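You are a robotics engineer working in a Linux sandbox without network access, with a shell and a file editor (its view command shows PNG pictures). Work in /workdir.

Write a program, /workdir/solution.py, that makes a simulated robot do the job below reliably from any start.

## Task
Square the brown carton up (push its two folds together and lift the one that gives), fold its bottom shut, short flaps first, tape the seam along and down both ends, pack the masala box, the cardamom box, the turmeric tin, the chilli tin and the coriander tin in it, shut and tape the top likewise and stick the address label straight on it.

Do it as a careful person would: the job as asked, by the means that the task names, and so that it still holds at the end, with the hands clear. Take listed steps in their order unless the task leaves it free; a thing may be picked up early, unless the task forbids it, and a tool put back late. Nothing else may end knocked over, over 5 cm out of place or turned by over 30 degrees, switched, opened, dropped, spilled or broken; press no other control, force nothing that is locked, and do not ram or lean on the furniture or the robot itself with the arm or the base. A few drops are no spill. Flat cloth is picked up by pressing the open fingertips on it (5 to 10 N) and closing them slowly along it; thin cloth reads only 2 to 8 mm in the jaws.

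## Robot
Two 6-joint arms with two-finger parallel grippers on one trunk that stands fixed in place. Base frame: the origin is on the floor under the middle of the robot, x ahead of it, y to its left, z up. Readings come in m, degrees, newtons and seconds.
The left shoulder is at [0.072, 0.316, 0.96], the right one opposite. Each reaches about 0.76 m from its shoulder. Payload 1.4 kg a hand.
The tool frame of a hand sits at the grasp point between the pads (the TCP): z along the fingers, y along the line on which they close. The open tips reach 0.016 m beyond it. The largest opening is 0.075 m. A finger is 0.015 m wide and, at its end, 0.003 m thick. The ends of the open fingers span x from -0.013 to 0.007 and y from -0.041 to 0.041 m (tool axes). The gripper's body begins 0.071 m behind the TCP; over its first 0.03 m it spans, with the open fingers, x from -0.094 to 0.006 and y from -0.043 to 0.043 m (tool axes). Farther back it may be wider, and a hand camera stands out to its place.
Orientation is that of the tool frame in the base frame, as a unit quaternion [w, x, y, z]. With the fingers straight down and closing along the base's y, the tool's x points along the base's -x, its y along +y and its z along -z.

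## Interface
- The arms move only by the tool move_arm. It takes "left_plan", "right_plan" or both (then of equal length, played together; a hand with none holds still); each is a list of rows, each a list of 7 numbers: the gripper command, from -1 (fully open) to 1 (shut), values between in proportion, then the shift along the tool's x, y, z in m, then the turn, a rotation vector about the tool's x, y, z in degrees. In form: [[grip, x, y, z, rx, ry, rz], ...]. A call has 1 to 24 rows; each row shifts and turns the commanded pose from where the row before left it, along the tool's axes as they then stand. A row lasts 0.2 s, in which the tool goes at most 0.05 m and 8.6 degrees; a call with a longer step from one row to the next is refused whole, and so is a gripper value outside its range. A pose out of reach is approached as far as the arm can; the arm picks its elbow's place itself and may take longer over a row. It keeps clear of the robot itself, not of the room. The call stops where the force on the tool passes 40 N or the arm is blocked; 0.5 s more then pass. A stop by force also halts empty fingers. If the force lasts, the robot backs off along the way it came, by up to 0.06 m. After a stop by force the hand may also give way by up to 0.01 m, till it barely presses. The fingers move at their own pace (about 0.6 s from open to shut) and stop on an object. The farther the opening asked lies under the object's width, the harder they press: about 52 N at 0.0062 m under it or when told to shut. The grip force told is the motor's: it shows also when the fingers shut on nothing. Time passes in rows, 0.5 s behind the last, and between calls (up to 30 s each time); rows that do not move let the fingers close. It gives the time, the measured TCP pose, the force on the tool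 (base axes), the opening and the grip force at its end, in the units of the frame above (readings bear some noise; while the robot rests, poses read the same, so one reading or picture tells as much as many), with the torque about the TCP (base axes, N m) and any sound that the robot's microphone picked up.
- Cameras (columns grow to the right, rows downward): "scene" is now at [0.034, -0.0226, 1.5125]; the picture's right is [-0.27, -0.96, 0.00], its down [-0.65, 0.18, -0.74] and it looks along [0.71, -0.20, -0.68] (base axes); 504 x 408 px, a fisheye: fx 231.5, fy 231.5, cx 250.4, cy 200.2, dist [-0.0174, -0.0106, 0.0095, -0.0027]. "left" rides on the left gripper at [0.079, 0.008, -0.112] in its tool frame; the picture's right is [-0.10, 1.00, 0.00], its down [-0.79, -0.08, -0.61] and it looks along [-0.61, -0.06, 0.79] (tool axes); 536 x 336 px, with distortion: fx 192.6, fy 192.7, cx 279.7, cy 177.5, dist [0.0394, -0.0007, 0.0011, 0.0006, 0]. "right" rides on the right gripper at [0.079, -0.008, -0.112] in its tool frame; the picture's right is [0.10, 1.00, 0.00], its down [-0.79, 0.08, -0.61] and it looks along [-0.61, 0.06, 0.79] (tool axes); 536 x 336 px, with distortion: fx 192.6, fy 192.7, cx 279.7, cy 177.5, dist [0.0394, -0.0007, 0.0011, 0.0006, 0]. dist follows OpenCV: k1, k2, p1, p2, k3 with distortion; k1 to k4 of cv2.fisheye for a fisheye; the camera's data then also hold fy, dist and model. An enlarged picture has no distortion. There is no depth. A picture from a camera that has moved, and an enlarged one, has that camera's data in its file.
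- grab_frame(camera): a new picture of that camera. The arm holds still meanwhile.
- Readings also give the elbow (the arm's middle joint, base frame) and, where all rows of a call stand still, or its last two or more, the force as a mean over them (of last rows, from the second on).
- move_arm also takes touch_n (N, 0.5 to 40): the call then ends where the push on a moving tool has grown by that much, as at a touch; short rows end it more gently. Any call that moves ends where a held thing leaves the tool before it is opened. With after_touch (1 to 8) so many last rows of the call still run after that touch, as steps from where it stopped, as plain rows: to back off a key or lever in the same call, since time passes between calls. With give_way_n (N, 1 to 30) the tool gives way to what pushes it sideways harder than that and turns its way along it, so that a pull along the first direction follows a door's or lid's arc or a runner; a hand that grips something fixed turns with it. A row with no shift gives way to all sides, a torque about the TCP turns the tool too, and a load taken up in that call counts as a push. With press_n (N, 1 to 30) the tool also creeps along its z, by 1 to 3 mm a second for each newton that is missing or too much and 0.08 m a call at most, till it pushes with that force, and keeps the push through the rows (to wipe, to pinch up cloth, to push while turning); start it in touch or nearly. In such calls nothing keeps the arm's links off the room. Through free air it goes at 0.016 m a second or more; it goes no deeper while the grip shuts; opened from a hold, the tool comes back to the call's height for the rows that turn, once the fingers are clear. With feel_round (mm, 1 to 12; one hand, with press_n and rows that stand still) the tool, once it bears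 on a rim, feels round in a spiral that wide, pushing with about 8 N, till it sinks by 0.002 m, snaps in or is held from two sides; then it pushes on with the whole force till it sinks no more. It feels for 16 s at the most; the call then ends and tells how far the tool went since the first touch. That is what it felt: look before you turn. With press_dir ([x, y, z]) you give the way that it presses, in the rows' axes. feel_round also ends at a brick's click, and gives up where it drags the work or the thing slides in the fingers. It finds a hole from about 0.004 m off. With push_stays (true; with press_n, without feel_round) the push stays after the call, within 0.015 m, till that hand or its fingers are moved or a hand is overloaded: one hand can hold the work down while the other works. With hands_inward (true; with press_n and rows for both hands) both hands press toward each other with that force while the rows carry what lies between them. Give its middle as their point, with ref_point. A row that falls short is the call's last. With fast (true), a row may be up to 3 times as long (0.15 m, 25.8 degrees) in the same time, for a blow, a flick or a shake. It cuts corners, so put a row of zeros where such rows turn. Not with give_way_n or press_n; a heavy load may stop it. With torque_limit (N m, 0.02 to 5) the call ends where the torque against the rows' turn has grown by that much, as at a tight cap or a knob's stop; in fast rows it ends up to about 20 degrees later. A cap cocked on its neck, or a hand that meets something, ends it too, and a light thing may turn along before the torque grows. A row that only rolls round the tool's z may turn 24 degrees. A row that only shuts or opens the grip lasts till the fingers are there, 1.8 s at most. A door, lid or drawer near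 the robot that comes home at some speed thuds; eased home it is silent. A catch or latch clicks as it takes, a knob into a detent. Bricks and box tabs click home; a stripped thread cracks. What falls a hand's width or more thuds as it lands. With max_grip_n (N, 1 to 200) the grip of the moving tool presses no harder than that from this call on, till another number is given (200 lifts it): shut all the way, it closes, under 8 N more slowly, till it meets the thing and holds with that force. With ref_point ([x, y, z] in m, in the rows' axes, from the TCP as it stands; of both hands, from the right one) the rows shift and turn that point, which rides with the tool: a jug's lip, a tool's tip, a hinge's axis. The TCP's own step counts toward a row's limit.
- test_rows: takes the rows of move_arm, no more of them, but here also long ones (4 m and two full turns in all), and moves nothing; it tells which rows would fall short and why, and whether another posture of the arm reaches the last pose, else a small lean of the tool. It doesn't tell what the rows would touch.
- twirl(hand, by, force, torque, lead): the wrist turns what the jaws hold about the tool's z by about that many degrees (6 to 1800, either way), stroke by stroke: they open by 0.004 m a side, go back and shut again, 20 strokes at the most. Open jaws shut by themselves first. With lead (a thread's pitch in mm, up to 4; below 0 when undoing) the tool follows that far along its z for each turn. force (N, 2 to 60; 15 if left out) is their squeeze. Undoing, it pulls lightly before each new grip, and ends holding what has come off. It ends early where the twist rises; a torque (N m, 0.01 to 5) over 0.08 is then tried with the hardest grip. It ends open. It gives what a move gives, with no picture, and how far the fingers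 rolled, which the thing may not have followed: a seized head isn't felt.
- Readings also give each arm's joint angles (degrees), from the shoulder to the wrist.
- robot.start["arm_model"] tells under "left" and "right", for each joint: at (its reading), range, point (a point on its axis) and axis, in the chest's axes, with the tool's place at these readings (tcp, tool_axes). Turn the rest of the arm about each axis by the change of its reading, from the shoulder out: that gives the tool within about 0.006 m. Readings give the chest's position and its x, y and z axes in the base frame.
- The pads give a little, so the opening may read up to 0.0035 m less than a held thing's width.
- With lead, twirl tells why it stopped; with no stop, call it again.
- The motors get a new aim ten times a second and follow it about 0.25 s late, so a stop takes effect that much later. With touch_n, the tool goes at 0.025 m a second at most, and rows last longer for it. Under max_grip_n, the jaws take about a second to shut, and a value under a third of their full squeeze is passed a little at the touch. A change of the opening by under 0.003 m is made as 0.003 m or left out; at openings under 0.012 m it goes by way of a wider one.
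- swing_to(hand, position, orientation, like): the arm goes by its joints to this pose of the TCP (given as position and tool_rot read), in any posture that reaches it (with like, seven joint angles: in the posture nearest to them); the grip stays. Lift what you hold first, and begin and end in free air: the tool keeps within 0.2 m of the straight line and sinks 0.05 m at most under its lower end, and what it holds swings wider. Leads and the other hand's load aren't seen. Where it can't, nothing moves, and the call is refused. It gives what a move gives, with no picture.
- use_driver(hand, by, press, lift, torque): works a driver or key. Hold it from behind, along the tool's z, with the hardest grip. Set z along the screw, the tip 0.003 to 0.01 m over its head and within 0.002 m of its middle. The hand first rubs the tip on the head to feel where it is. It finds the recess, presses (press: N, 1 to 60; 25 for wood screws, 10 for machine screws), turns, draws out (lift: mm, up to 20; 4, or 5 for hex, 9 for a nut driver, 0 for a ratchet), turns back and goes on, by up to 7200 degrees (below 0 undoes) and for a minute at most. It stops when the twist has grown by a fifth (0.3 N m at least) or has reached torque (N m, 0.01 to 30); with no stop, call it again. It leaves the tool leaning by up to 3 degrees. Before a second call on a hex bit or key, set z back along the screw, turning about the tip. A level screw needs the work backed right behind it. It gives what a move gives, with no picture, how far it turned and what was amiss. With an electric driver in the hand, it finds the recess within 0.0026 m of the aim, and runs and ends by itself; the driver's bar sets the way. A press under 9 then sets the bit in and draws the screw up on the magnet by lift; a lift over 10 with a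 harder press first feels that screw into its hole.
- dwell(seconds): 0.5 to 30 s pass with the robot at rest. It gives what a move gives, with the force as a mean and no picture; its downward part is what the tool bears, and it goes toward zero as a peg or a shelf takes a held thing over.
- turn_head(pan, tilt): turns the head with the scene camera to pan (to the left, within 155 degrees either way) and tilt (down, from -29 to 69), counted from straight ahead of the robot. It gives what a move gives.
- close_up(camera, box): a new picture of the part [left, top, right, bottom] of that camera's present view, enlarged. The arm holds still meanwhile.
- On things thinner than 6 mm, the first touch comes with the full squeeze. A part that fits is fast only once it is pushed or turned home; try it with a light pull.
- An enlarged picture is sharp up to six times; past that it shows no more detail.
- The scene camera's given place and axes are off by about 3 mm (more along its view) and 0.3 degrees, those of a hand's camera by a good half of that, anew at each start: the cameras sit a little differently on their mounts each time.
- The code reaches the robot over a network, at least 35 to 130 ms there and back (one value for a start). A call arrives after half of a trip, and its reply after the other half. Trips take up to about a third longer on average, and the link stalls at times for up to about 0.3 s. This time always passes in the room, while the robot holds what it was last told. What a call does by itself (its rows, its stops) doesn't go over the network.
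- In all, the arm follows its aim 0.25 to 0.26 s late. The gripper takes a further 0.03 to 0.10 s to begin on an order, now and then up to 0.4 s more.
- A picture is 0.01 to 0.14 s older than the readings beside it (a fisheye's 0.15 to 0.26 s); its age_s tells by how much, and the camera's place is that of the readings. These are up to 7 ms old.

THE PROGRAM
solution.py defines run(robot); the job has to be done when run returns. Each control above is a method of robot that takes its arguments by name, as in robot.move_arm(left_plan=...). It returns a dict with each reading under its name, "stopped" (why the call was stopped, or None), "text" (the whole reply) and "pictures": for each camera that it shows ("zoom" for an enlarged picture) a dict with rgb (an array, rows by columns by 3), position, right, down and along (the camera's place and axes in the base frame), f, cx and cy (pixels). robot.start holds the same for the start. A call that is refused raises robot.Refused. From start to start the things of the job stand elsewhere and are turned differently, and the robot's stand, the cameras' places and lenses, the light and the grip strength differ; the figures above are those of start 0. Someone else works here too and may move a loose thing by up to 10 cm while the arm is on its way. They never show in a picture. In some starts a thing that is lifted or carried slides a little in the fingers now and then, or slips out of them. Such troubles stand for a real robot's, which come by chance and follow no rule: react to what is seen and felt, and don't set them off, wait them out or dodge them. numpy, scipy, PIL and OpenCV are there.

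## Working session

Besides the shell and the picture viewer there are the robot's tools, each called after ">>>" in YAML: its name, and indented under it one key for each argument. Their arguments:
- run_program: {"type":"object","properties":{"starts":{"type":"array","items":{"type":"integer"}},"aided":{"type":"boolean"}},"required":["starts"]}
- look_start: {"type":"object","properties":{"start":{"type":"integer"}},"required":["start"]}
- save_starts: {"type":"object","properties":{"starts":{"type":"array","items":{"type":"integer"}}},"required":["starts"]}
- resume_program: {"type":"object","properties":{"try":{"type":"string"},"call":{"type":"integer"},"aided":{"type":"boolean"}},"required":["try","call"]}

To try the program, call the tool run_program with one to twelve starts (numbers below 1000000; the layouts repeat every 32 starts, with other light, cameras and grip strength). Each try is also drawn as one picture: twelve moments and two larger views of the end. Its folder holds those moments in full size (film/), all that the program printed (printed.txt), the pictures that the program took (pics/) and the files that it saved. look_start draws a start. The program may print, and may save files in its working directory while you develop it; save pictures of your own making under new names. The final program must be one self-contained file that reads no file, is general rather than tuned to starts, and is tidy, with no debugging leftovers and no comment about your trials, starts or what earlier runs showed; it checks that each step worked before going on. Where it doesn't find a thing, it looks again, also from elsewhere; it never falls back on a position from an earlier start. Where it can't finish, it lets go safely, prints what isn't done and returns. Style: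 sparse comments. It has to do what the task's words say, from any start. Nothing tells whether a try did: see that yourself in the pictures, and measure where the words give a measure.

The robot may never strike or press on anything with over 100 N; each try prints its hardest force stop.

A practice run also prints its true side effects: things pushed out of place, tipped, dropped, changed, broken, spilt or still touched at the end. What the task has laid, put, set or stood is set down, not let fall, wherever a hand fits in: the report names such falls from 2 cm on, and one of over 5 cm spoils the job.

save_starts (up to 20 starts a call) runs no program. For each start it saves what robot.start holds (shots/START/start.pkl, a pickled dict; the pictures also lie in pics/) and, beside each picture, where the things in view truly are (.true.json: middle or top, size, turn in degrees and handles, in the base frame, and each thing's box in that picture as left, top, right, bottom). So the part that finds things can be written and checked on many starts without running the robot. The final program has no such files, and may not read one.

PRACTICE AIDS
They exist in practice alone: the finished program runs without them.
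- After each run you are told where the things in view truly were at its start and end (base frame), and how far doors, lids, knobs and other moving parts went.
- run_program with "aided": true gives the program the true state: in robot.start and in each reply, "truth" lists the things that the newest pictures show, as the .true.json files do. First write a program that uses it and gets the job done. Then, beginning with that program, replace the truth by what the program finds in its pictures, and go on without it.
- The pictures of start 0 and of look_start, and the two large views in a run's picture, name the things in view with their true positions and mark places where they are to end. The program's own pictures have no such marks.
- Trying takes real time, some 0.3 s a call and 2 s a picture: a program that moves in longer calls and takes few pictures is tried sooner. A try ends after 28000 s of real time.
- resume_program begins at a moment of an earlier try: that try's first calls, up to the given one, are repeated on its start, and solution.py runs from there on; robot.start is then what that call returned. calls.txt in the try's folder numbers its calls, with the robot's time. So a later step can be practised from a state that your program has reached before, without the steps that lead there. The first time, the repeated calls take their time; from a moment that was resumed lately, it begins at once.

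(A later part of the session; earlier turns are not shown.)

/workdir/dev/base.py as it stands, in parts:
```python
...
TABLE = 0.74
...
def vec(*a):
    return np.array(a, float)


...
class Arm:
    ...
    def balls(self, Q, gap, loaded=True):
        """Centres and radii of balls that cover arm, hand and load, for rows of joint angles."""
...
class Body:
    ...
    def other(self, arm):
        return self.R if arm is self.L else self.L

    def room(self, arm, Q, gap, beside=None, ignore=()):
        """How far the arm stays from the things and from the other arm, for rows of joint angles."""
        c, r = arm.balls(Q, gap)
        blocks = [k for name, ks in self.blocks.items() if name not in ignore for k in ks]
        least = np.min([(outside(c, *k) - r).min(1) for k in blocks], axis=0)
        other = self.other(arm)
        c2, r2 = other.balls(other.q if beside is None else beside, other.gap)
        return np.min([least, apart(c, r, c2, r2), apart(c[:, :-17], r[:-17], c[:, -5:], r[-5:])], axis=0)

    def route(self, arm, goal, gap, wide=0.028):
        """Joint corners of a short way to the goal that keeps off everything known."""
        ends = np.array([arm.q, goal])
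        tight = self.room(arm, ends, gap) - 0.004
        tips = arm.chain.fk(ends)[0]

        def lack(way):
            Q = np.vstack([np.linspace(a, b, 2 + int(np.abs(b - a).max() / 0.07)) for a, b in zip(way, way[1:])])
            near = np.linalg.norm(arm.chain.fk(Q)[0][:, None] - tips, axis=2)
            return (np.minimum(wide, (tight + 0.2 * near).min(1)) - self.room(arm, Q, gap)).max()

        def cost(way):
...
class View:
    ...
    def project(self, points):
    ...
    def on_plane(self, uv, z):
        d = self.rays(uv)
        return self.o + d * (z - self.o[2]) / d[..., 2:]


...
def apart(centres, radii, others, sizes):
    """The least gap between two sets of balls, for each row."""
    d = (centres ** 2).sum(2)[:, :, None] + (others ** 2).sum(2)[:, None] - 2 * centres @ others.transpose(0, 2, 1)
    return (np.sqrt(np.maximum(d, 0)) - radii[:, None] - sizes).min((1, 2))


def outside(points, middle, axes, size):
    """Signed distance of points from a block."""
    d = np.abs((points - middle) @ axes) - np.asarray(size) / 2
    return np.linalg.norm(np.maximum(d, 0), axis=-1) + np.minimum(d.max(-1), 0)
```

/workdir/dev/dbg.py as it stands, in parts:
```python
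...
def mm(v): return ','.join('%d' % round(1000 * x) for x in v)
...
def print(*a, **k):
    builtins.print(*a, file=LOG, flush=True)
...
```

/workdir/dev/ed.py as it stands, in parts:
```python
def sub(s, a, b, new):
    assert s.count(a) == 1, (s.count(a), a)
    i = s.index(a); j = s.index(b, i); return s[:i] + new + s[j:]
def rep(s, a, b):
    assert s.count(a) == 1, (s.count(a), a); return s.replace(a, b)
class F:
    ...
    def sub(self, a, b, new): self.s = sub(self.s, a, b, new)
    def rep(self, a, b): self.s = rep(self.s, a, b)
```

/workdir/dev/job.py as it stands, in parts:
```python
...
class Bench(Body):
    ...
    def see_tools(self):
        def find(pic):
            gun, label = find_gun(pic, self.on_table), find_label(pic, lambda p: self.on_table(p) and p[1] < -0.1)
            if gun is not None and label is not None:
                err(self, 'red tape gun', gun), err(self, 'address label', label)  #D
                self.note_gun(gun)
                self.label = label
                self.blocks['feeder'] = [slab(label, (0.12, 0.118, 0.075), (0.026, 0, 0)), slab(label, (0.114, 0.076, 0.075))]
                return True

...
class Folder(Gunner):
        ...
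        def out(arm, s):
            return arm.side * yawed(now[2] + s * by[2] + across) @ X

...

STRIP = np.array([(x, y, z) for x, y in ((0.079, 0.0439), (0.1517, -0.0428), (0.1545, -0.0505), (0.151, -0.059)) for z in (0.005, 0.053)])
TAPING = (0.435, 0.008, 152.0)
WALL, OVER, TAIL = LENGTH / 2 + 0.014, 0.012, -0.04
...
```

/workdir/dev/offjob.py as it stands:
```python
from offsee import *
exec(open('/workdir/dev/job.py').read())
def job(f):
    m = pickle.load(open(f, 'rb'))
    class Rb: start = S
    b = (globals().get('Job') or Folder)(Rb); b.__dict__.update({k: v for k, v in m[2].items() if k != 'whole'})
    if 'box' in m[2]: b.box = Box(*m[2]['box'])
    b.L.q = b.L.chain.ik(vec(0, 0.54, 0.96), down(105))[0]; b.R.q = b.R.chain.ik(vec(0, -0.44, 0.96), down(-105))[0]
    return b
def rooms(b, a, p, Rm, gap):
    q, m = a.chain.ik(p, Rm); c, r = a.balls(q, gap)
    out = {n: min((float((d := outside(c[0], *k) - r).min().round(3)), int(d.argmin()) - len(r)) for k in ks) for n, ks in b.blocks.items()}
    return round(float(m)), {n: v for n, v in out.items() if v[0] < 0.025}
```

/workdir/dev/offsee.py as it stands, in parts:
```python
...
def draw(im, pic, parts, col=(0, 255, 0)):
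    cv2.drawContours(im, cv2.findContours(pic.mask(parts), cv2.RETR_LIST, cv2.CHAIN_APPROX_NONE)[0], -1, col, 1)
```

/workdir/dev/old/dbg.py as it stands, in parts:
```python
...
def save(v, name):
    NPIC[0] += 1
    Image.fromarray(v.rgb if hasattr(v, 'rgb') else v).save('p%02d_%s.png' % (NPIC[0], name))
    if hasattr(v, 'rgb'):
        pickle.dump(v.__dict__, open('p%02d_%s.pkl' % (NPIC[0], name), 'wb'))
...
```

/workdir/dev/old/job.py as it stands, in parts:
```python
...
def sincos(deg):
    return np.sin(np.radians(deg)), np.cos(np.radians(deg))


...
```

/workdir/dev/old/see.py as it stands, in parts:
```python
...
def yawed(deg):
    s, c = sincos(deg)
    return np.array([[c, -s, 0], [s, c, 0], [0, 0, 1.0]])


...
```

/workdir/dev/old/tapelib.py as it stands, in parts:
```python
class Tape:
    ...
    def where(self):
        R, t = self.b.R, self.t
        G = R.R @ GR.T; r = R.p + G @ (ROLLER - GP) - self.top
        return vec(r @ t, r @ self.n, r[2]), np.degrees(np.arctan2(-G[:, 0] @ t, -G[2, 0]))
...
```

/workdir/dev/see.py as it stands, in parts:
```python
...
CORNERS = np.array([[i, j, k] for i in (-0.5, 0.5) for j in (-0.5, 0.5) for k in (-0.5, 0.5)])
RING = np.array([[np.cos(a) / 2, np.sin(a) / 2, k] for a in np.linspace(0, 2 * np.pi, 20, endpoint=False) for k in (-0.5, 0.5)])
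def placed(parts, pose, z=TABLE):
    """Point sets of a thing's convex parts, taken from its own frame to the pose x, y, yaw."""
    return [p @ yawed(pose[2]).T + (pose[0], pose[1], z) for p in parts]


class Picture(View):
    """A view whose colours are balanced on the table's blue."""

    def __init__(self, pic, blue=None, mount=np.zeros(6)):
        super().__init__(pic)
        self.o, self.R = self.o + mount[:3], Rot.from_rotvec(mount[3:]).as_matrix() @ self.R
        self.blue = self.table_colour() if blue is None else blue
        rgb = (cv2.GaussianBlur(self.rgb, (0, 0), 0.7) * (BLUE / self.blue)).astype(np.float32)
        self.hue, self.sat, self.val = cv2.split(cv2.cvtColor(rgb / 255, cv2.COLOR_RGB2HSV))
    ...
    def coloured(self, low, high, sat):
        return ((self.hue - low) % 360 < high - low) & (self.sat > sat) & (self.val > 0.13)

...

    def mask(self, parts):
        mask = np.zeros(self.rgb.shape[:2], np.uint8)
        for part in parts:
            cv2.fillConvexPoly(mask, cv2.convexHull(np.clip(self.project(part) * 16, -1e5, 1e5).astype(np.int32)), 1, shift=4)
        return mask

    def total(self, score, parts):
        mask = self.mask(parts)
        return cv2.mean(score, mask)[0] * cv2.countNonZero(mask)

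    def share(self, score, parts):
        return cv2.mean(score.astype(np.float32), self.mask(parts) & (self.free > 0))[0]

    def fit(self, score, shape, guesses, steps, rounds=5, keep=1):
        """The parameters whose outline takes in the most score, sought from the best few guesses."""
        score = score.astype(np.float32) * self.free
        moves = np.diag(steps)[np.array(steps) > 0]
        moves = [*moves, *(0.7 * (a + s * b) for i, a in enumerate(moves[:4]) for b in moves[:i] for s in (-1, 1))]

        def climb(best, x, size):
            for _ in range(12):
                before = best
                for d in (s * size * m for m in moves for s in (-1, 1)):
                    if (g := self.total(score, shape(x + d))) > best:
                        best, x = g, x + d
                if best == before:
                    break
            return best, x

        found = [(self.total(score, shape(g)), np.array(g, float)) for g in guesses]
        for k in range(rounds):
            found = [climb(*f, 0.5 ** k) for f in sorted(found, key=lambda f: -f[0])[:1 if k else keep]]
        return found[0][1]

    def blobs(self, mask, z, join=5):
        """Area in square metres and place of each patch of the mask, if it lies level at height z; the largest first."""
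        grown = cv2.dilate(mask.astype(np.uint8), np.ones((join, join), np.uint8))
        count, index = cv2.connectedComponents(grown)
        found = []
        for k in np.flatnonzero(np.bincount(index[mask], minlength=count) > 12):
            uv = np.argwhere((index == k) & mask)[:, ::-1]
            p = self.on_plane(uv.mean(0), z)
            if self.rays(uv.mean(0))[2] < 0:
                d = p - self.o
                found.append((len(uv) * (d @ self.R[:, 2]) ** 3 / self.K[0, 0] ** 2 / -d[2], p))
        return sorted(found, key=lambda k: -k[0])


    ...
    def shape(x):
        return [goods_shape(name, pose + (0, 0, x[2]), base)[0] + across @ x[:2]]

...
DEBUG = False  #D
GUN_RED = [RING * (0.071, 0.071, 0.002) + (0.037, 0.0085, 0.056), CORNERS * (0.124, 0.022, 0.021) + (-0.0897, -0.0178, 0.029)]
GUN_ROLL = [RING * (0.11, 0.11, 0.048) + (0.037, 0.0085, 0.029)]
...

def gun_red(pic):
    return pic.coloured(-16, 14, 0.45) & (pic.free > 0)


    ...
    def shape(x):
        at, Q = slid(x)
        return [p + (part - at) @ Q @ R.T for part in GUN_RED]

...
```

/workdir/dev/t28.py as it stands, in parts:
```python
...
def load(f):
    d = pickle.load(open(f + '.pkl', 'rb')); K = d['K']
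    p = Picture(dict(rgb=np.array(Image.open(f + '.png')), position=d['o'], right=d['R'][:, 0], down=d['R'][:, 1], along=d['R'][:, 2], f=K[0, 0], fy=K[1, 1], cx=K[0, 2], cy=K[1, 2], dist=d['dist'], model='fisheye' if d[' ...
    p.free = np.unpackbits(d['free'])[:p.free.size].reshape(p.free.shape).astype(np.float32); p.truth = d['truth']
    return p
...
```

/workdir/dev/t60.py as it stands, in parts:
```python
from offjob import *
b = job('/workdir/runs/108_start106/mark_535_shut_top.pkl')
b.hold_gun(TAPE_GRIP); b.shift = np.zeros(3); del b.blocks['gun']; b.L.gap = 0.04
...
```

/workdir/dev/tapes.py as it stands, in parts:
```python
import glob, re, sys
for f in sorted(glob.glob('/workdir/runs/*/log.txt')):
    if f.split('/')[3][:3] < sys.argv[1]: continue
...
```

View /tmp/a.png

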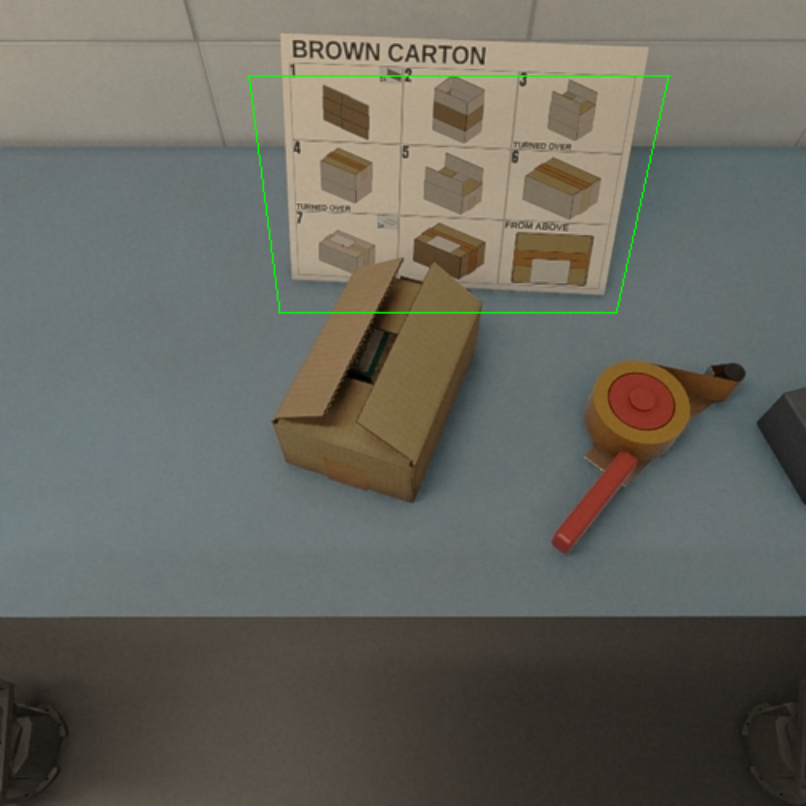

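```bash
cd /workdir/dev; cat > t61.py <<'EOF'
from t28 import *
import glob
for run, uv in (('108_start106', np.array([(291,279),(605,294),(280,33),(648,47)]) / 1.6), ('108_start105', np.array([(691-504,153),(878-504,143),(675-504,3),(887-504,-7)]))):
    f = sorted(glob.glob(f'/workdir/runs/{run}/p*_stages.png'))[-1]
    pic = load(f[:-4])
    a, b = pic.on_plane(uv[:2], TABLE); w = np.linalg.norm(a - b)
    z = min(np.arange(0.8, 1.1, 0.002), key=lambda z: abs(np.linalg.norm(np.subtract(*pic.on_plane(uv[2:], z))) - w))
    c, d = pic.on_plane(uv[2:], z); print(a, b, w, c, d, np.degrees(np.arctan2((c + d - a - b)[0], (c + d - a - b)[2])))
whole = load('/workdir/runs/108_start106/p001_stages')
xs, ys = np.arange(0.1, 1.2, 0.004), np.arange(-1.0, 1.0, 0.004)
uv = whole.project(np.stack([*np.meshgrid(xs, ys, indexing='ij'), np.full((len(xs), len(ys)), TABLE)], -1)).astype(np.float32)
k = (xs > 0.54) & (xs < 0.66)
for y in (230, 250): print(cv2.remap(whole.table, uv, None, 1)[k, y].round(1), cv2.remap(whole.val, uv, None, 1)[k, y].round(2))
EOF
python3 t61.py
```

```text
[0.636 0.153 0.74 ] [ 0.609 -0.274  0.74 ] 0.42812968498690107 [0.791 0.143 1.002] [ 0.762 -0.283  1.002] 30.45164634676899
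[0.701 0.15  0.74 ] [ 0.73  -0.283  0.74 ] 0.4338072284307937 [0.877 0.163 0.99 ] [ 0.91  -0.271  0.99 ] 35.41039170394874
[1.  1.  1.  1.  1.  1.  1.  1.  1.  0.9 0.5 0.  0.  0.  0.  0.  0.  0.  0.  0.  0.  0.  0.  0.  0.  0.  0.  0.  0.  0. ] [0.45 0.45 0.45 0.44 0.43 0.42 0.42 0.42 0.41 0.41 0.43 0.46 0.5  0.52 0.52 0.49 0.44 0.38 0.33 0.32 0.32 0.32 0.33 0.33 0.33 0.34 0.34 0.34 0.34 0.34]
[1.  1.  1.  1.  1.  1.  1.  1.  1.  1.  0.9 0.7 0.  0.  0.  0.  0.  0.  0.  0.  0.  0.  0.  0.  0.  0.  0.  0.  0.  0. ] [0.47 0.47 0.46 0.46 0.46 0.45 0.45 0.44 0.44 0.44 0.43 0.43 0.45 0.48 0.5  0.52 0.53 0.53 0.53 0.54 0.54 0.55 0.54 0.54 0.54 0.54 0.54 0.54 0.54 0.54]
```

```bash
cd /workdir/dev; cat > t61.py <<'EOF'
from t28 import *
import glob
xs, ys = np.arange(0.9, 0.45, -0.0015), np.arange(0.3, -0.4, -0.0015)
ims = []
for run in ('108_start106', '108_start105'):
    row = []
    for f in (f'/workdir/runs/{run}/p001_stages.png', f'/workdir/runs/{run}/p004_see_flat.png', sorted(glob.glob(f'/workdir/runs/{run}/p*_stages.png'))[-1]):
        pic = load(f[:-4])
        uv = pic.project(np.stack([*np.meshgrid(xs, ys, indexing='ij'), np.full((len(xs), len(ys)), TABLE)], -1)).astype(np.float32)
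        im = cv2.remap(pic.rgb, uv, None, 1); im[200, ::4] = (255, 0, 0); im[133, ::4] = (255, 0, 0); row.append(im)
    ims.append(np.hstack(row))
cv2.imwrite('/tmp/a.png', np.vstack(ims)[..., ::-1])
EOF
python3 t61.py
```

```text
(no output)
```

View /tmp/a.png

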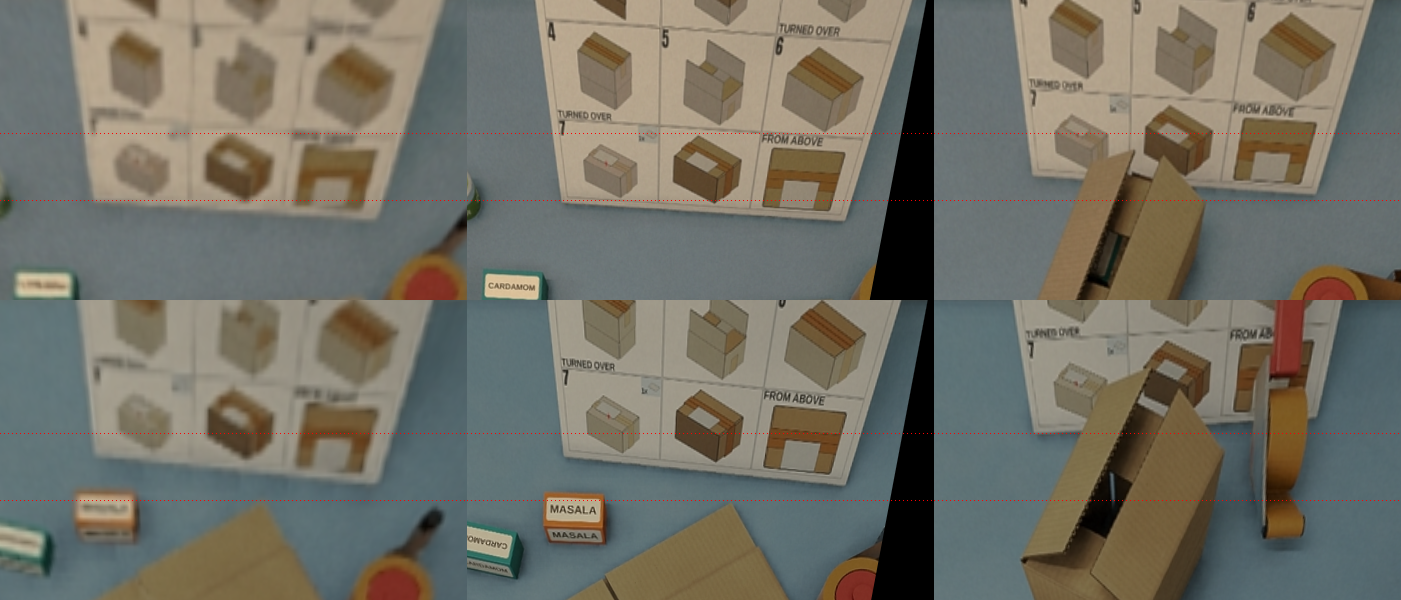

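```bash
cd /workdir/dev; cat > cardmove.py <<'EOF'
from t28 import *
import glob, sys
xs = np.arange(0.55, 0.85, 0.002)
for run in sorted(glob.glob(f'/workdir/runs/{sys.argv[1]}_*')):
    x, low, high = map(float, open(run + '/log.txt').readline().replace('[', ' ').replace(']', ' ').split()[4:7])
    last = None; out = []
    for f in sorted(glob.glob(run + '/p*_see_[bft]*.png')):
        pic = load(f[:-4]); feet = []
        for y in (low + 0.05, high - 0.04):
            uv = pic.project(np.c_[xs, 0 * xs + y, 0 * xs + TABLE][:, None]).astype(np.float32)
            w = cv2.remap(((pic.sat < 0.22) & (pic.val > 0.42) & (pic.table < 0.1)).astype(np.float32), uv, None, 1)[:, 0]
            k = np.argmax(w > 0.5)
            feet.append(xs[k] if k > 6 and cv2.remap(pic.table, uv, None, 1)[k - 6, 0] > 0.5 else np.nan)
        feet = np.array(feet)
        if last is None: last = feet; out.append((f.split('/')[-1][:-4], mm(np.nan_to_num(feet))) if 0 else (f.split('/')[-1][:-4], feet.round(3).tolist()))
        elif np.nanmax(np.r_[np.abs(feet - last), 0]) > 0.006: out.append((f.split('/')[-1][:-4], feet.round(3).tolist()))
        last = np.where(np.isnan(feet), last, feet)
    print(run.split('/')[-1], out)
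EOF
python3 cardmove.py 108; python3 cardmove.py 107; ls ../runs/108_start106/p*.png | sed 's/.*\///; s/.png//' | tr '\n' ' ' | cut -c1-1100
```

```text
108_start104 [('p003_see_tools', [0.682, nan])]
108_start105 [('p003_see_tools', [0.626, nan]), ('p033_see_box', [nan, 0.704])]
108_start106 [('p003_see_tools', [0.574, nan]), ('p020_see_box', [0.58, nan]), ('p025_see_box', [0.578, 0.616]), ('p062_see_box', [0.58, 0.622]), ('p075_see_box', [0.598, 0.628]), ('p086_see_box', [0.614, 0.636])]
108_start109 [('p003_see_tools', [0.798, nan])]
107_start104 [('p003_see_tools', [0.682, nan])]
107_start105 [('p003_see_tools', [0.628, nan])]
107_start106 [('p003_see_tools', [0.574, nan])]
107_start107 [('p003_see_tools', [0.698, nan])]
p001_stages p002_see_goods p003_see_tools p004_see_flat p005_see_flat p006_pick p007_pick p008_pick p009_see_flat p010_see_tube p011_see_tube p012_see_tools p013_take_gun p014_see_tools p015_take_gun p016_see_tools p017_see_tube p018_stands p019_see_box p020_see_box p021_see_box p022_see_box p023_see_box p024_see_box p025_see_box p026_see_box p027_see_box p028_see_tools p029_take_gun p030_in_hand p031_in_hand p032_sight_roller p033_see_box p034_in_hand p035_in_hand p036_in_hand p037_see_box p038_turn_over p039_turn_over p040_see_box p041_see_goods p042_pick p043_sight_held p044_see_box p045_see_goods p046_pick p047_sight_held p048_see_box p049_see_goods p050_pick p051_sight_held p052_see_box p053_see_goods p054_pick p055_sight_held p056_see_box p057_see_goods p058_pick p059_sight_held p060_see_box p061_see_box p062_see_box p063_see_box p064_see_tools p065_take_gun p066_see_tools p067_take_gun p068_in_hand p069_in_hand p070_sight_roller p071_see_box p072_in_hand p073_in_hand p074_in_hand p075_see_box p076_see_box p077_see_tools p078_take_gun p079_in_hand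 p080_in_hand p081_sight_roller
```

```bash
cd /workdir/dev; cp job.py old/job_c13a.py; cp base.py old/base_c13a.py; cp see.py old/see_c13a.py; python3 - <<'EOF'
from ed import *
with F('base.py') as f:
    f.sub('    def room(self, arm, Q, gap', '    def route(', '''    def rooms(self, arm, Q, gap):
        """How far the arm stays from each thing and from the robot itself, for rows of joint angles."""
        (c, r), other = arm.balls(Q, gap), self.other(arm)
        return {'other arm': apart(c, r, *other.balls(other.q, other.gap)), 'upper arm': apart(c[:, :-17], r[:-17], c[:, -5:], r[-5:]),
                **{name: np.min([(outside(c, *k) - r).min(1) for k in blocks], axis=0) for name, blocks in self.blocks.items()}}

    def room(self, arm, Q, gap, ignore=()):
        return np.min([room for name, room in self.rooms(arm, Q, gap).items() if name not in ignore], axis=0)

''')
    f.rep("tight = self.room(arm, ends, gap) - 0.004", "tight = self.rooms(arm, ends, gap)")
    f.rep("return (np.minimum(wide, (tight + 0.2 * near).min(1)) - self.room(arm, Q, gap)).max()",
          "return max((np.minimum(wide, (tight[name] - 0.004 + 0.2 * near).min(1)) - room).max() for name, room in self.rooms(arm, Q, gap).items())")
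EOF
cat ed.py; grep -n "beside" job.py; python3 - <<'EOF'
from PIL import Image
a=Image.open('/workdir/runs/108_start105/p034_see_tools.png'); b=Image.open('/workdir/runs/108_start105/p033_see_box.png'); c=Image.open('/workdir/runs/108_start105/p031_sight_roller.png')
W=Image.new('RGB',(1512,504)); W.paste(b.crop((300,0,504,260)).resize((395,504),Image.LANCZOS),(0,0)); W.paste(c,(400,0)); W.paste(Image.open('/workdir/runs/108_start105/p028_take_gun.png'),(910,0)); W.save('/tmp/a.png')
EOF
```

```text
def sub(s, a, b, new):
    assert s.count(a) == 1, (s.count(a), a)
    i = s.index(a); j = s.index(b, i); return s[:i] + new + s[j:]
def rep(s, a, b):
    assert s.count(a) == 1, (s.count(a), a); return s.replace(a, b)
class F:
    def __init__(self, name): self.name = name
    def __enter__(self): self.s = open(self.name).read(); return self
    def __exit__(self, t, *a):
        if t is None: open(self.name, 'w').write(self.s)
    def sub(self, a, b, new): self.s = sub(self.s, a, b, new)
    def rep(self, a, b): self.s = rep(self.s, a, b)
```

View /tmp/a.png

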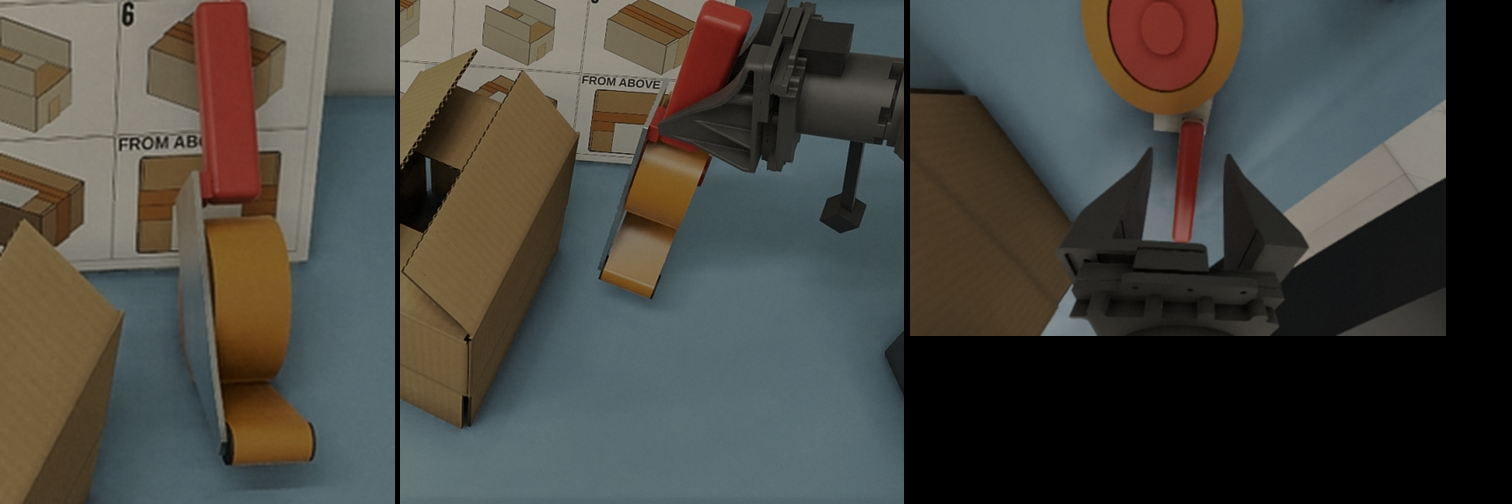

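```bash
cd /workdir/dev; python3 - <<'EOF'
from ed import *
with F('see.py') as f:
    f.sub('    def fit(self, score, shape', '    def blobs(', '''    def fit(self, score, shape, *search):
        """The parameters whose outline takes in the most score."""
        score = score.astype(np.float32) * self.free
        return summit(lambda x: self.total(score, shape(x)), *search)

''')
    f.rep('class Picture(View):', '''def summit(worth, guesses, steps, rounds=5, keep=1):
    """Climbs from the best few guesses, in steps that are halved each round."""
    moves = np.diag(steps)[np.array(steps) > 0]
    moves = [*moves, *(0.7 * (a + s * b) for i, a in enumerate(moves[:4]) for b in moves[:i] for s in (-1, 1))]

    def climb(best, x, size):
        for _ in range(12):
            before = best
            for d in (s * size * m for m in moves for s in (-1, 1)):
                if (g := worth(x + d)) > best:
                    best, x = g, x + d
            if best == before:
                break
        return best, x

    found = [(worth(g), g) for g in np.array(guesses, float)]
    for k in range(rounds):
        found = [climb(*f, 0.5 ** k) for f in sorted(found, key=lambda f: -f[0])[:max(keep // 4 ** k, 1)]]
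    return found[0][1]


class Picture(View):''')
    f.sub('GUN_RED = [', 'def gun_red(', '''HUB = RING * (0.071, 0.071, 0.002) + (0.037, 0.0085, 0.056)
ROLL = RING * (0.11, 0.11, 0.048) + (0.037, 0.0085, 0.029)
HANDLE = CORNERS * (0.124, 0.022, 0.021) + (-0.0897, -0.0178, 0.029)
STRIP = np.array([(x, y, z) for x, y in ((0.079, 0.0439), (0.1517, -0.0428), (0.1545, -0.0505), (0.151, -0.059)) for z in (0.005, 0.053)])
CHEEK = np.array([(-0.04, 0.01, 0), (-0.04, -0.035, 0), (0.15, -0.06, 0), (0.15, -0.042, 0), (0.06, 0.03, 0)])
GUN_RED, GUN_HULL = [HUB, HANDLE], np.vstack([HUB, ROLL, HANDLE, STRIP, CHEEK])


def gun_frame(pose):
    """Origin and axes of the gun at x, y, yaw and, unless it lies flat, pitch, roll and height over the table."""
    x, y, yaw, pitch, roll, h = (*pose, 0, 0, 0)[:6]
    (s, c), (v, u) = sincos(pitch), sincos(roll)
    G = yawed(yaw) @ np.array([[c, s * v, s * u], [0, u, -v], [-s, c * v, c * u]])
    return vec(x - 0.029 * G[0, 2], y - 0.029 * G[1, 2], TABLE + h - (GUN_HULL @ G[2]).min()), G


def find_gun(pic, where, guesses=None):
    red, roll = pic.coloured(-14, 14, 0.5), pic.coloured(20, 48, 0.58)
    score = red - 0.5 * pic.table - 0.5 * roll
    guesses = guesses or [(*(p - yawed(a) @ part.mean(0))[:2], a) for area, p in pic.blobs(red, TABLE + 0.05)[:4] if area > 0.001 and where(p)
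                          for part in GUN_RED for a in range(0, 360, 8)]
    if guesses:
        pose = pic.fit(score, lambda x: placed(GUN_RED, x), guesses, (0.008, 0.008, 4))
        fits = [pic.share(score, [part]) for part in placed(GUN_RED, pose)]
        if min(fits) < 0.75: print('flat gun', np.round(fits, 2))  #D
        if min(fits) > 0.5:
            return pose


def find_fallen_gun(pic, guesses=None):
    """Pose of the gun however it lies or leans."""
    red, amber = gun_red(pic), pic.coloured(22, 46, 0.64)
    grey = (pic.sat < 0.25) * (1 - pic.table)
    scores = np.array([0 * grey, 3.0 * red - 1.5, 2.0 * amber - 0.6 - red - 0.5 * pic.table, grey - 0.9 - red]) * pic.free
    scores = [s.astype(np.float32) for s in scores]

    def painted(x):
        (p, G), kinds = gun_frame(x), np.zeros(red.shape, np.uint8)
        eye = (pic.o - p) @ G
        middle = [(STRIP, 2), (ROLL, 2), (HANDLE, 1)][::1 if eye[0] < -0.02 else -1]
        for part, kind in [(CHEEK, 3), *middle, (HUB, 1)][::1 if eye[2] > 0.03 else -1]:
            pic.paint(kinds, p + part @ G.T, kind)
        return [(kinds == k).view(np.uint8) for k in (1, 2, 3)]

    def worth(x):
        return sum(cv2.mean(s, m)[0] * cv2.countNonZero(m) for s, m in zip(scores[1:], painted(x))) * (1 - abs(x[5]))

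    tilts = [(0, r) for r in range(-135, 181, 45)] + [(a, r) for a in (-25, 30, 60) for r in (-90, 0, 90, 180)]
    guesses = guesses or [(*(p - gun_frame((0, 0, a, *t))[1] @ (part.mean(0) - 0.029 * Z))[:2], a, *t, 0) for mask, part in ((amber, ROLL), (red, HANDLE))
                          for area, p in pic.blobs(mask & (pic.free > 0), TABLE + 0.05)[:3] if area > 0.001 for a in range(0, 360, 15) for t in tilts]
    if guesses:
        pose = summit(worth, guesses, (0.012, 0.012, 8, 8, 12, 0.01), 5, 16)
        fits = [cv2.mean(s, m & (pic.free > 0))[0] for s, m in zip(scores[1:], painted(pose))]
        print('fallen', pose.round(3), np.round(fits, 2))  #D
        if fits[0] > 0.6 and fits[1] > 0.1:
            return pose


''')
    f.sub('    def mask(self, parts):', '    def total(', '''    def paint(self, image, part, value):
        cv2.fillConvexPoly(image, cv2.convexHull(np.clip(self.project(part) * 16, -1e5, 1e5).astype(np.int32)), value, shift=4)

    def mask(self, parts):
        mask = np.zeros(self.rgb.shape[:2], np.uint8)
        for part in parts:
            self.paint(mask, part, 1)
        return mask

''')
with F('job.py') as f:
    f.sub('STRIP = np.array(', 'TAPING = (', '')
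EOF
cat > t62.py <<'EOF'
from t28 import *
import sys
ims = []
for f in sys.argv[1:]:
    pic = load(f.replace('.png', '')); t0 = time.time()
    print('flat', find_gun(pic, lambda p: True))
    pose = find_fallen_gun(pic); im = pic.rgb.copy(); print(round(time.time() - t0, 1), 's')
    if pose is not None:
        p, G = gun_frame(pose)
        for part in (HANDLE, ROLL, STRIP, CHEEK): draw(im, pic, [p + part @ G.T])
        for t in pic.truth or []:
            if t['name'] == 'red tape gun': print('err', (1000 * (p + G @ (0, 0, 0.029) - t['centre'])).round(), (1000 * (p + G @ (-0.0927, -0.0178, 0.029) - t['handles'][0])).round(), t['tilt'], np.degrees(np.arccos(G[2, 2])).round())
    ims.append(cv2.resize(im, (400 * im.shape[1] // im.shape[0], 400)))
ims += [0 * ims[0]] * (-len(ims) % 4 if len(ims) > 4 else 0)
Image.fromarray(np.vstack([np.hstack(ims[i:i + 4]) for i in range(0, len(ims), 4)])).save('/tmp/a.png')
EOF
python3 t62.py ../runs/108_start105/p03[3-6]*.png ../runs/108_start105/p003_see_tools.png
```

```text
flat gun [0.6  0.95]
flat [  0.807  -0.223 167.075]
fallen [  0.659  -0.194 183.85   23.9   -90.      0.009] [ 1.5   1.06 -0.37]
1.8 s
flat gun [0.64 0.85]
flat [  0.803  -0.215 161.15 ]
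fallen [  0.667  -0.198 183.     24.    -90.      0.   ] [ 1.5   1.02 -0.33]
1.7 s
flat gun [0.64 0.85]
flat [  0.805  -0.216 161.55 ]
fallen [  0.67   -0.198 182.8    22.8   -89.25   -0.002] [ 1.5   0.84 -0.29]
1.7 s
flat gun [0.65 0.86]
flat [  0.803  -0.216 161.05 ]
fallen [  0.666  -0.201 184.2    23.7   -84.      0.   ] [ 1.5   0.92 -0.24]
1.9 s
flat [ 0.387 -0.279  2.075]
fallen [ 0.386 -0.279  1.4    1.25   0.    -0.001] [ 1.32  0.45 -0.88]
2.1 s
```

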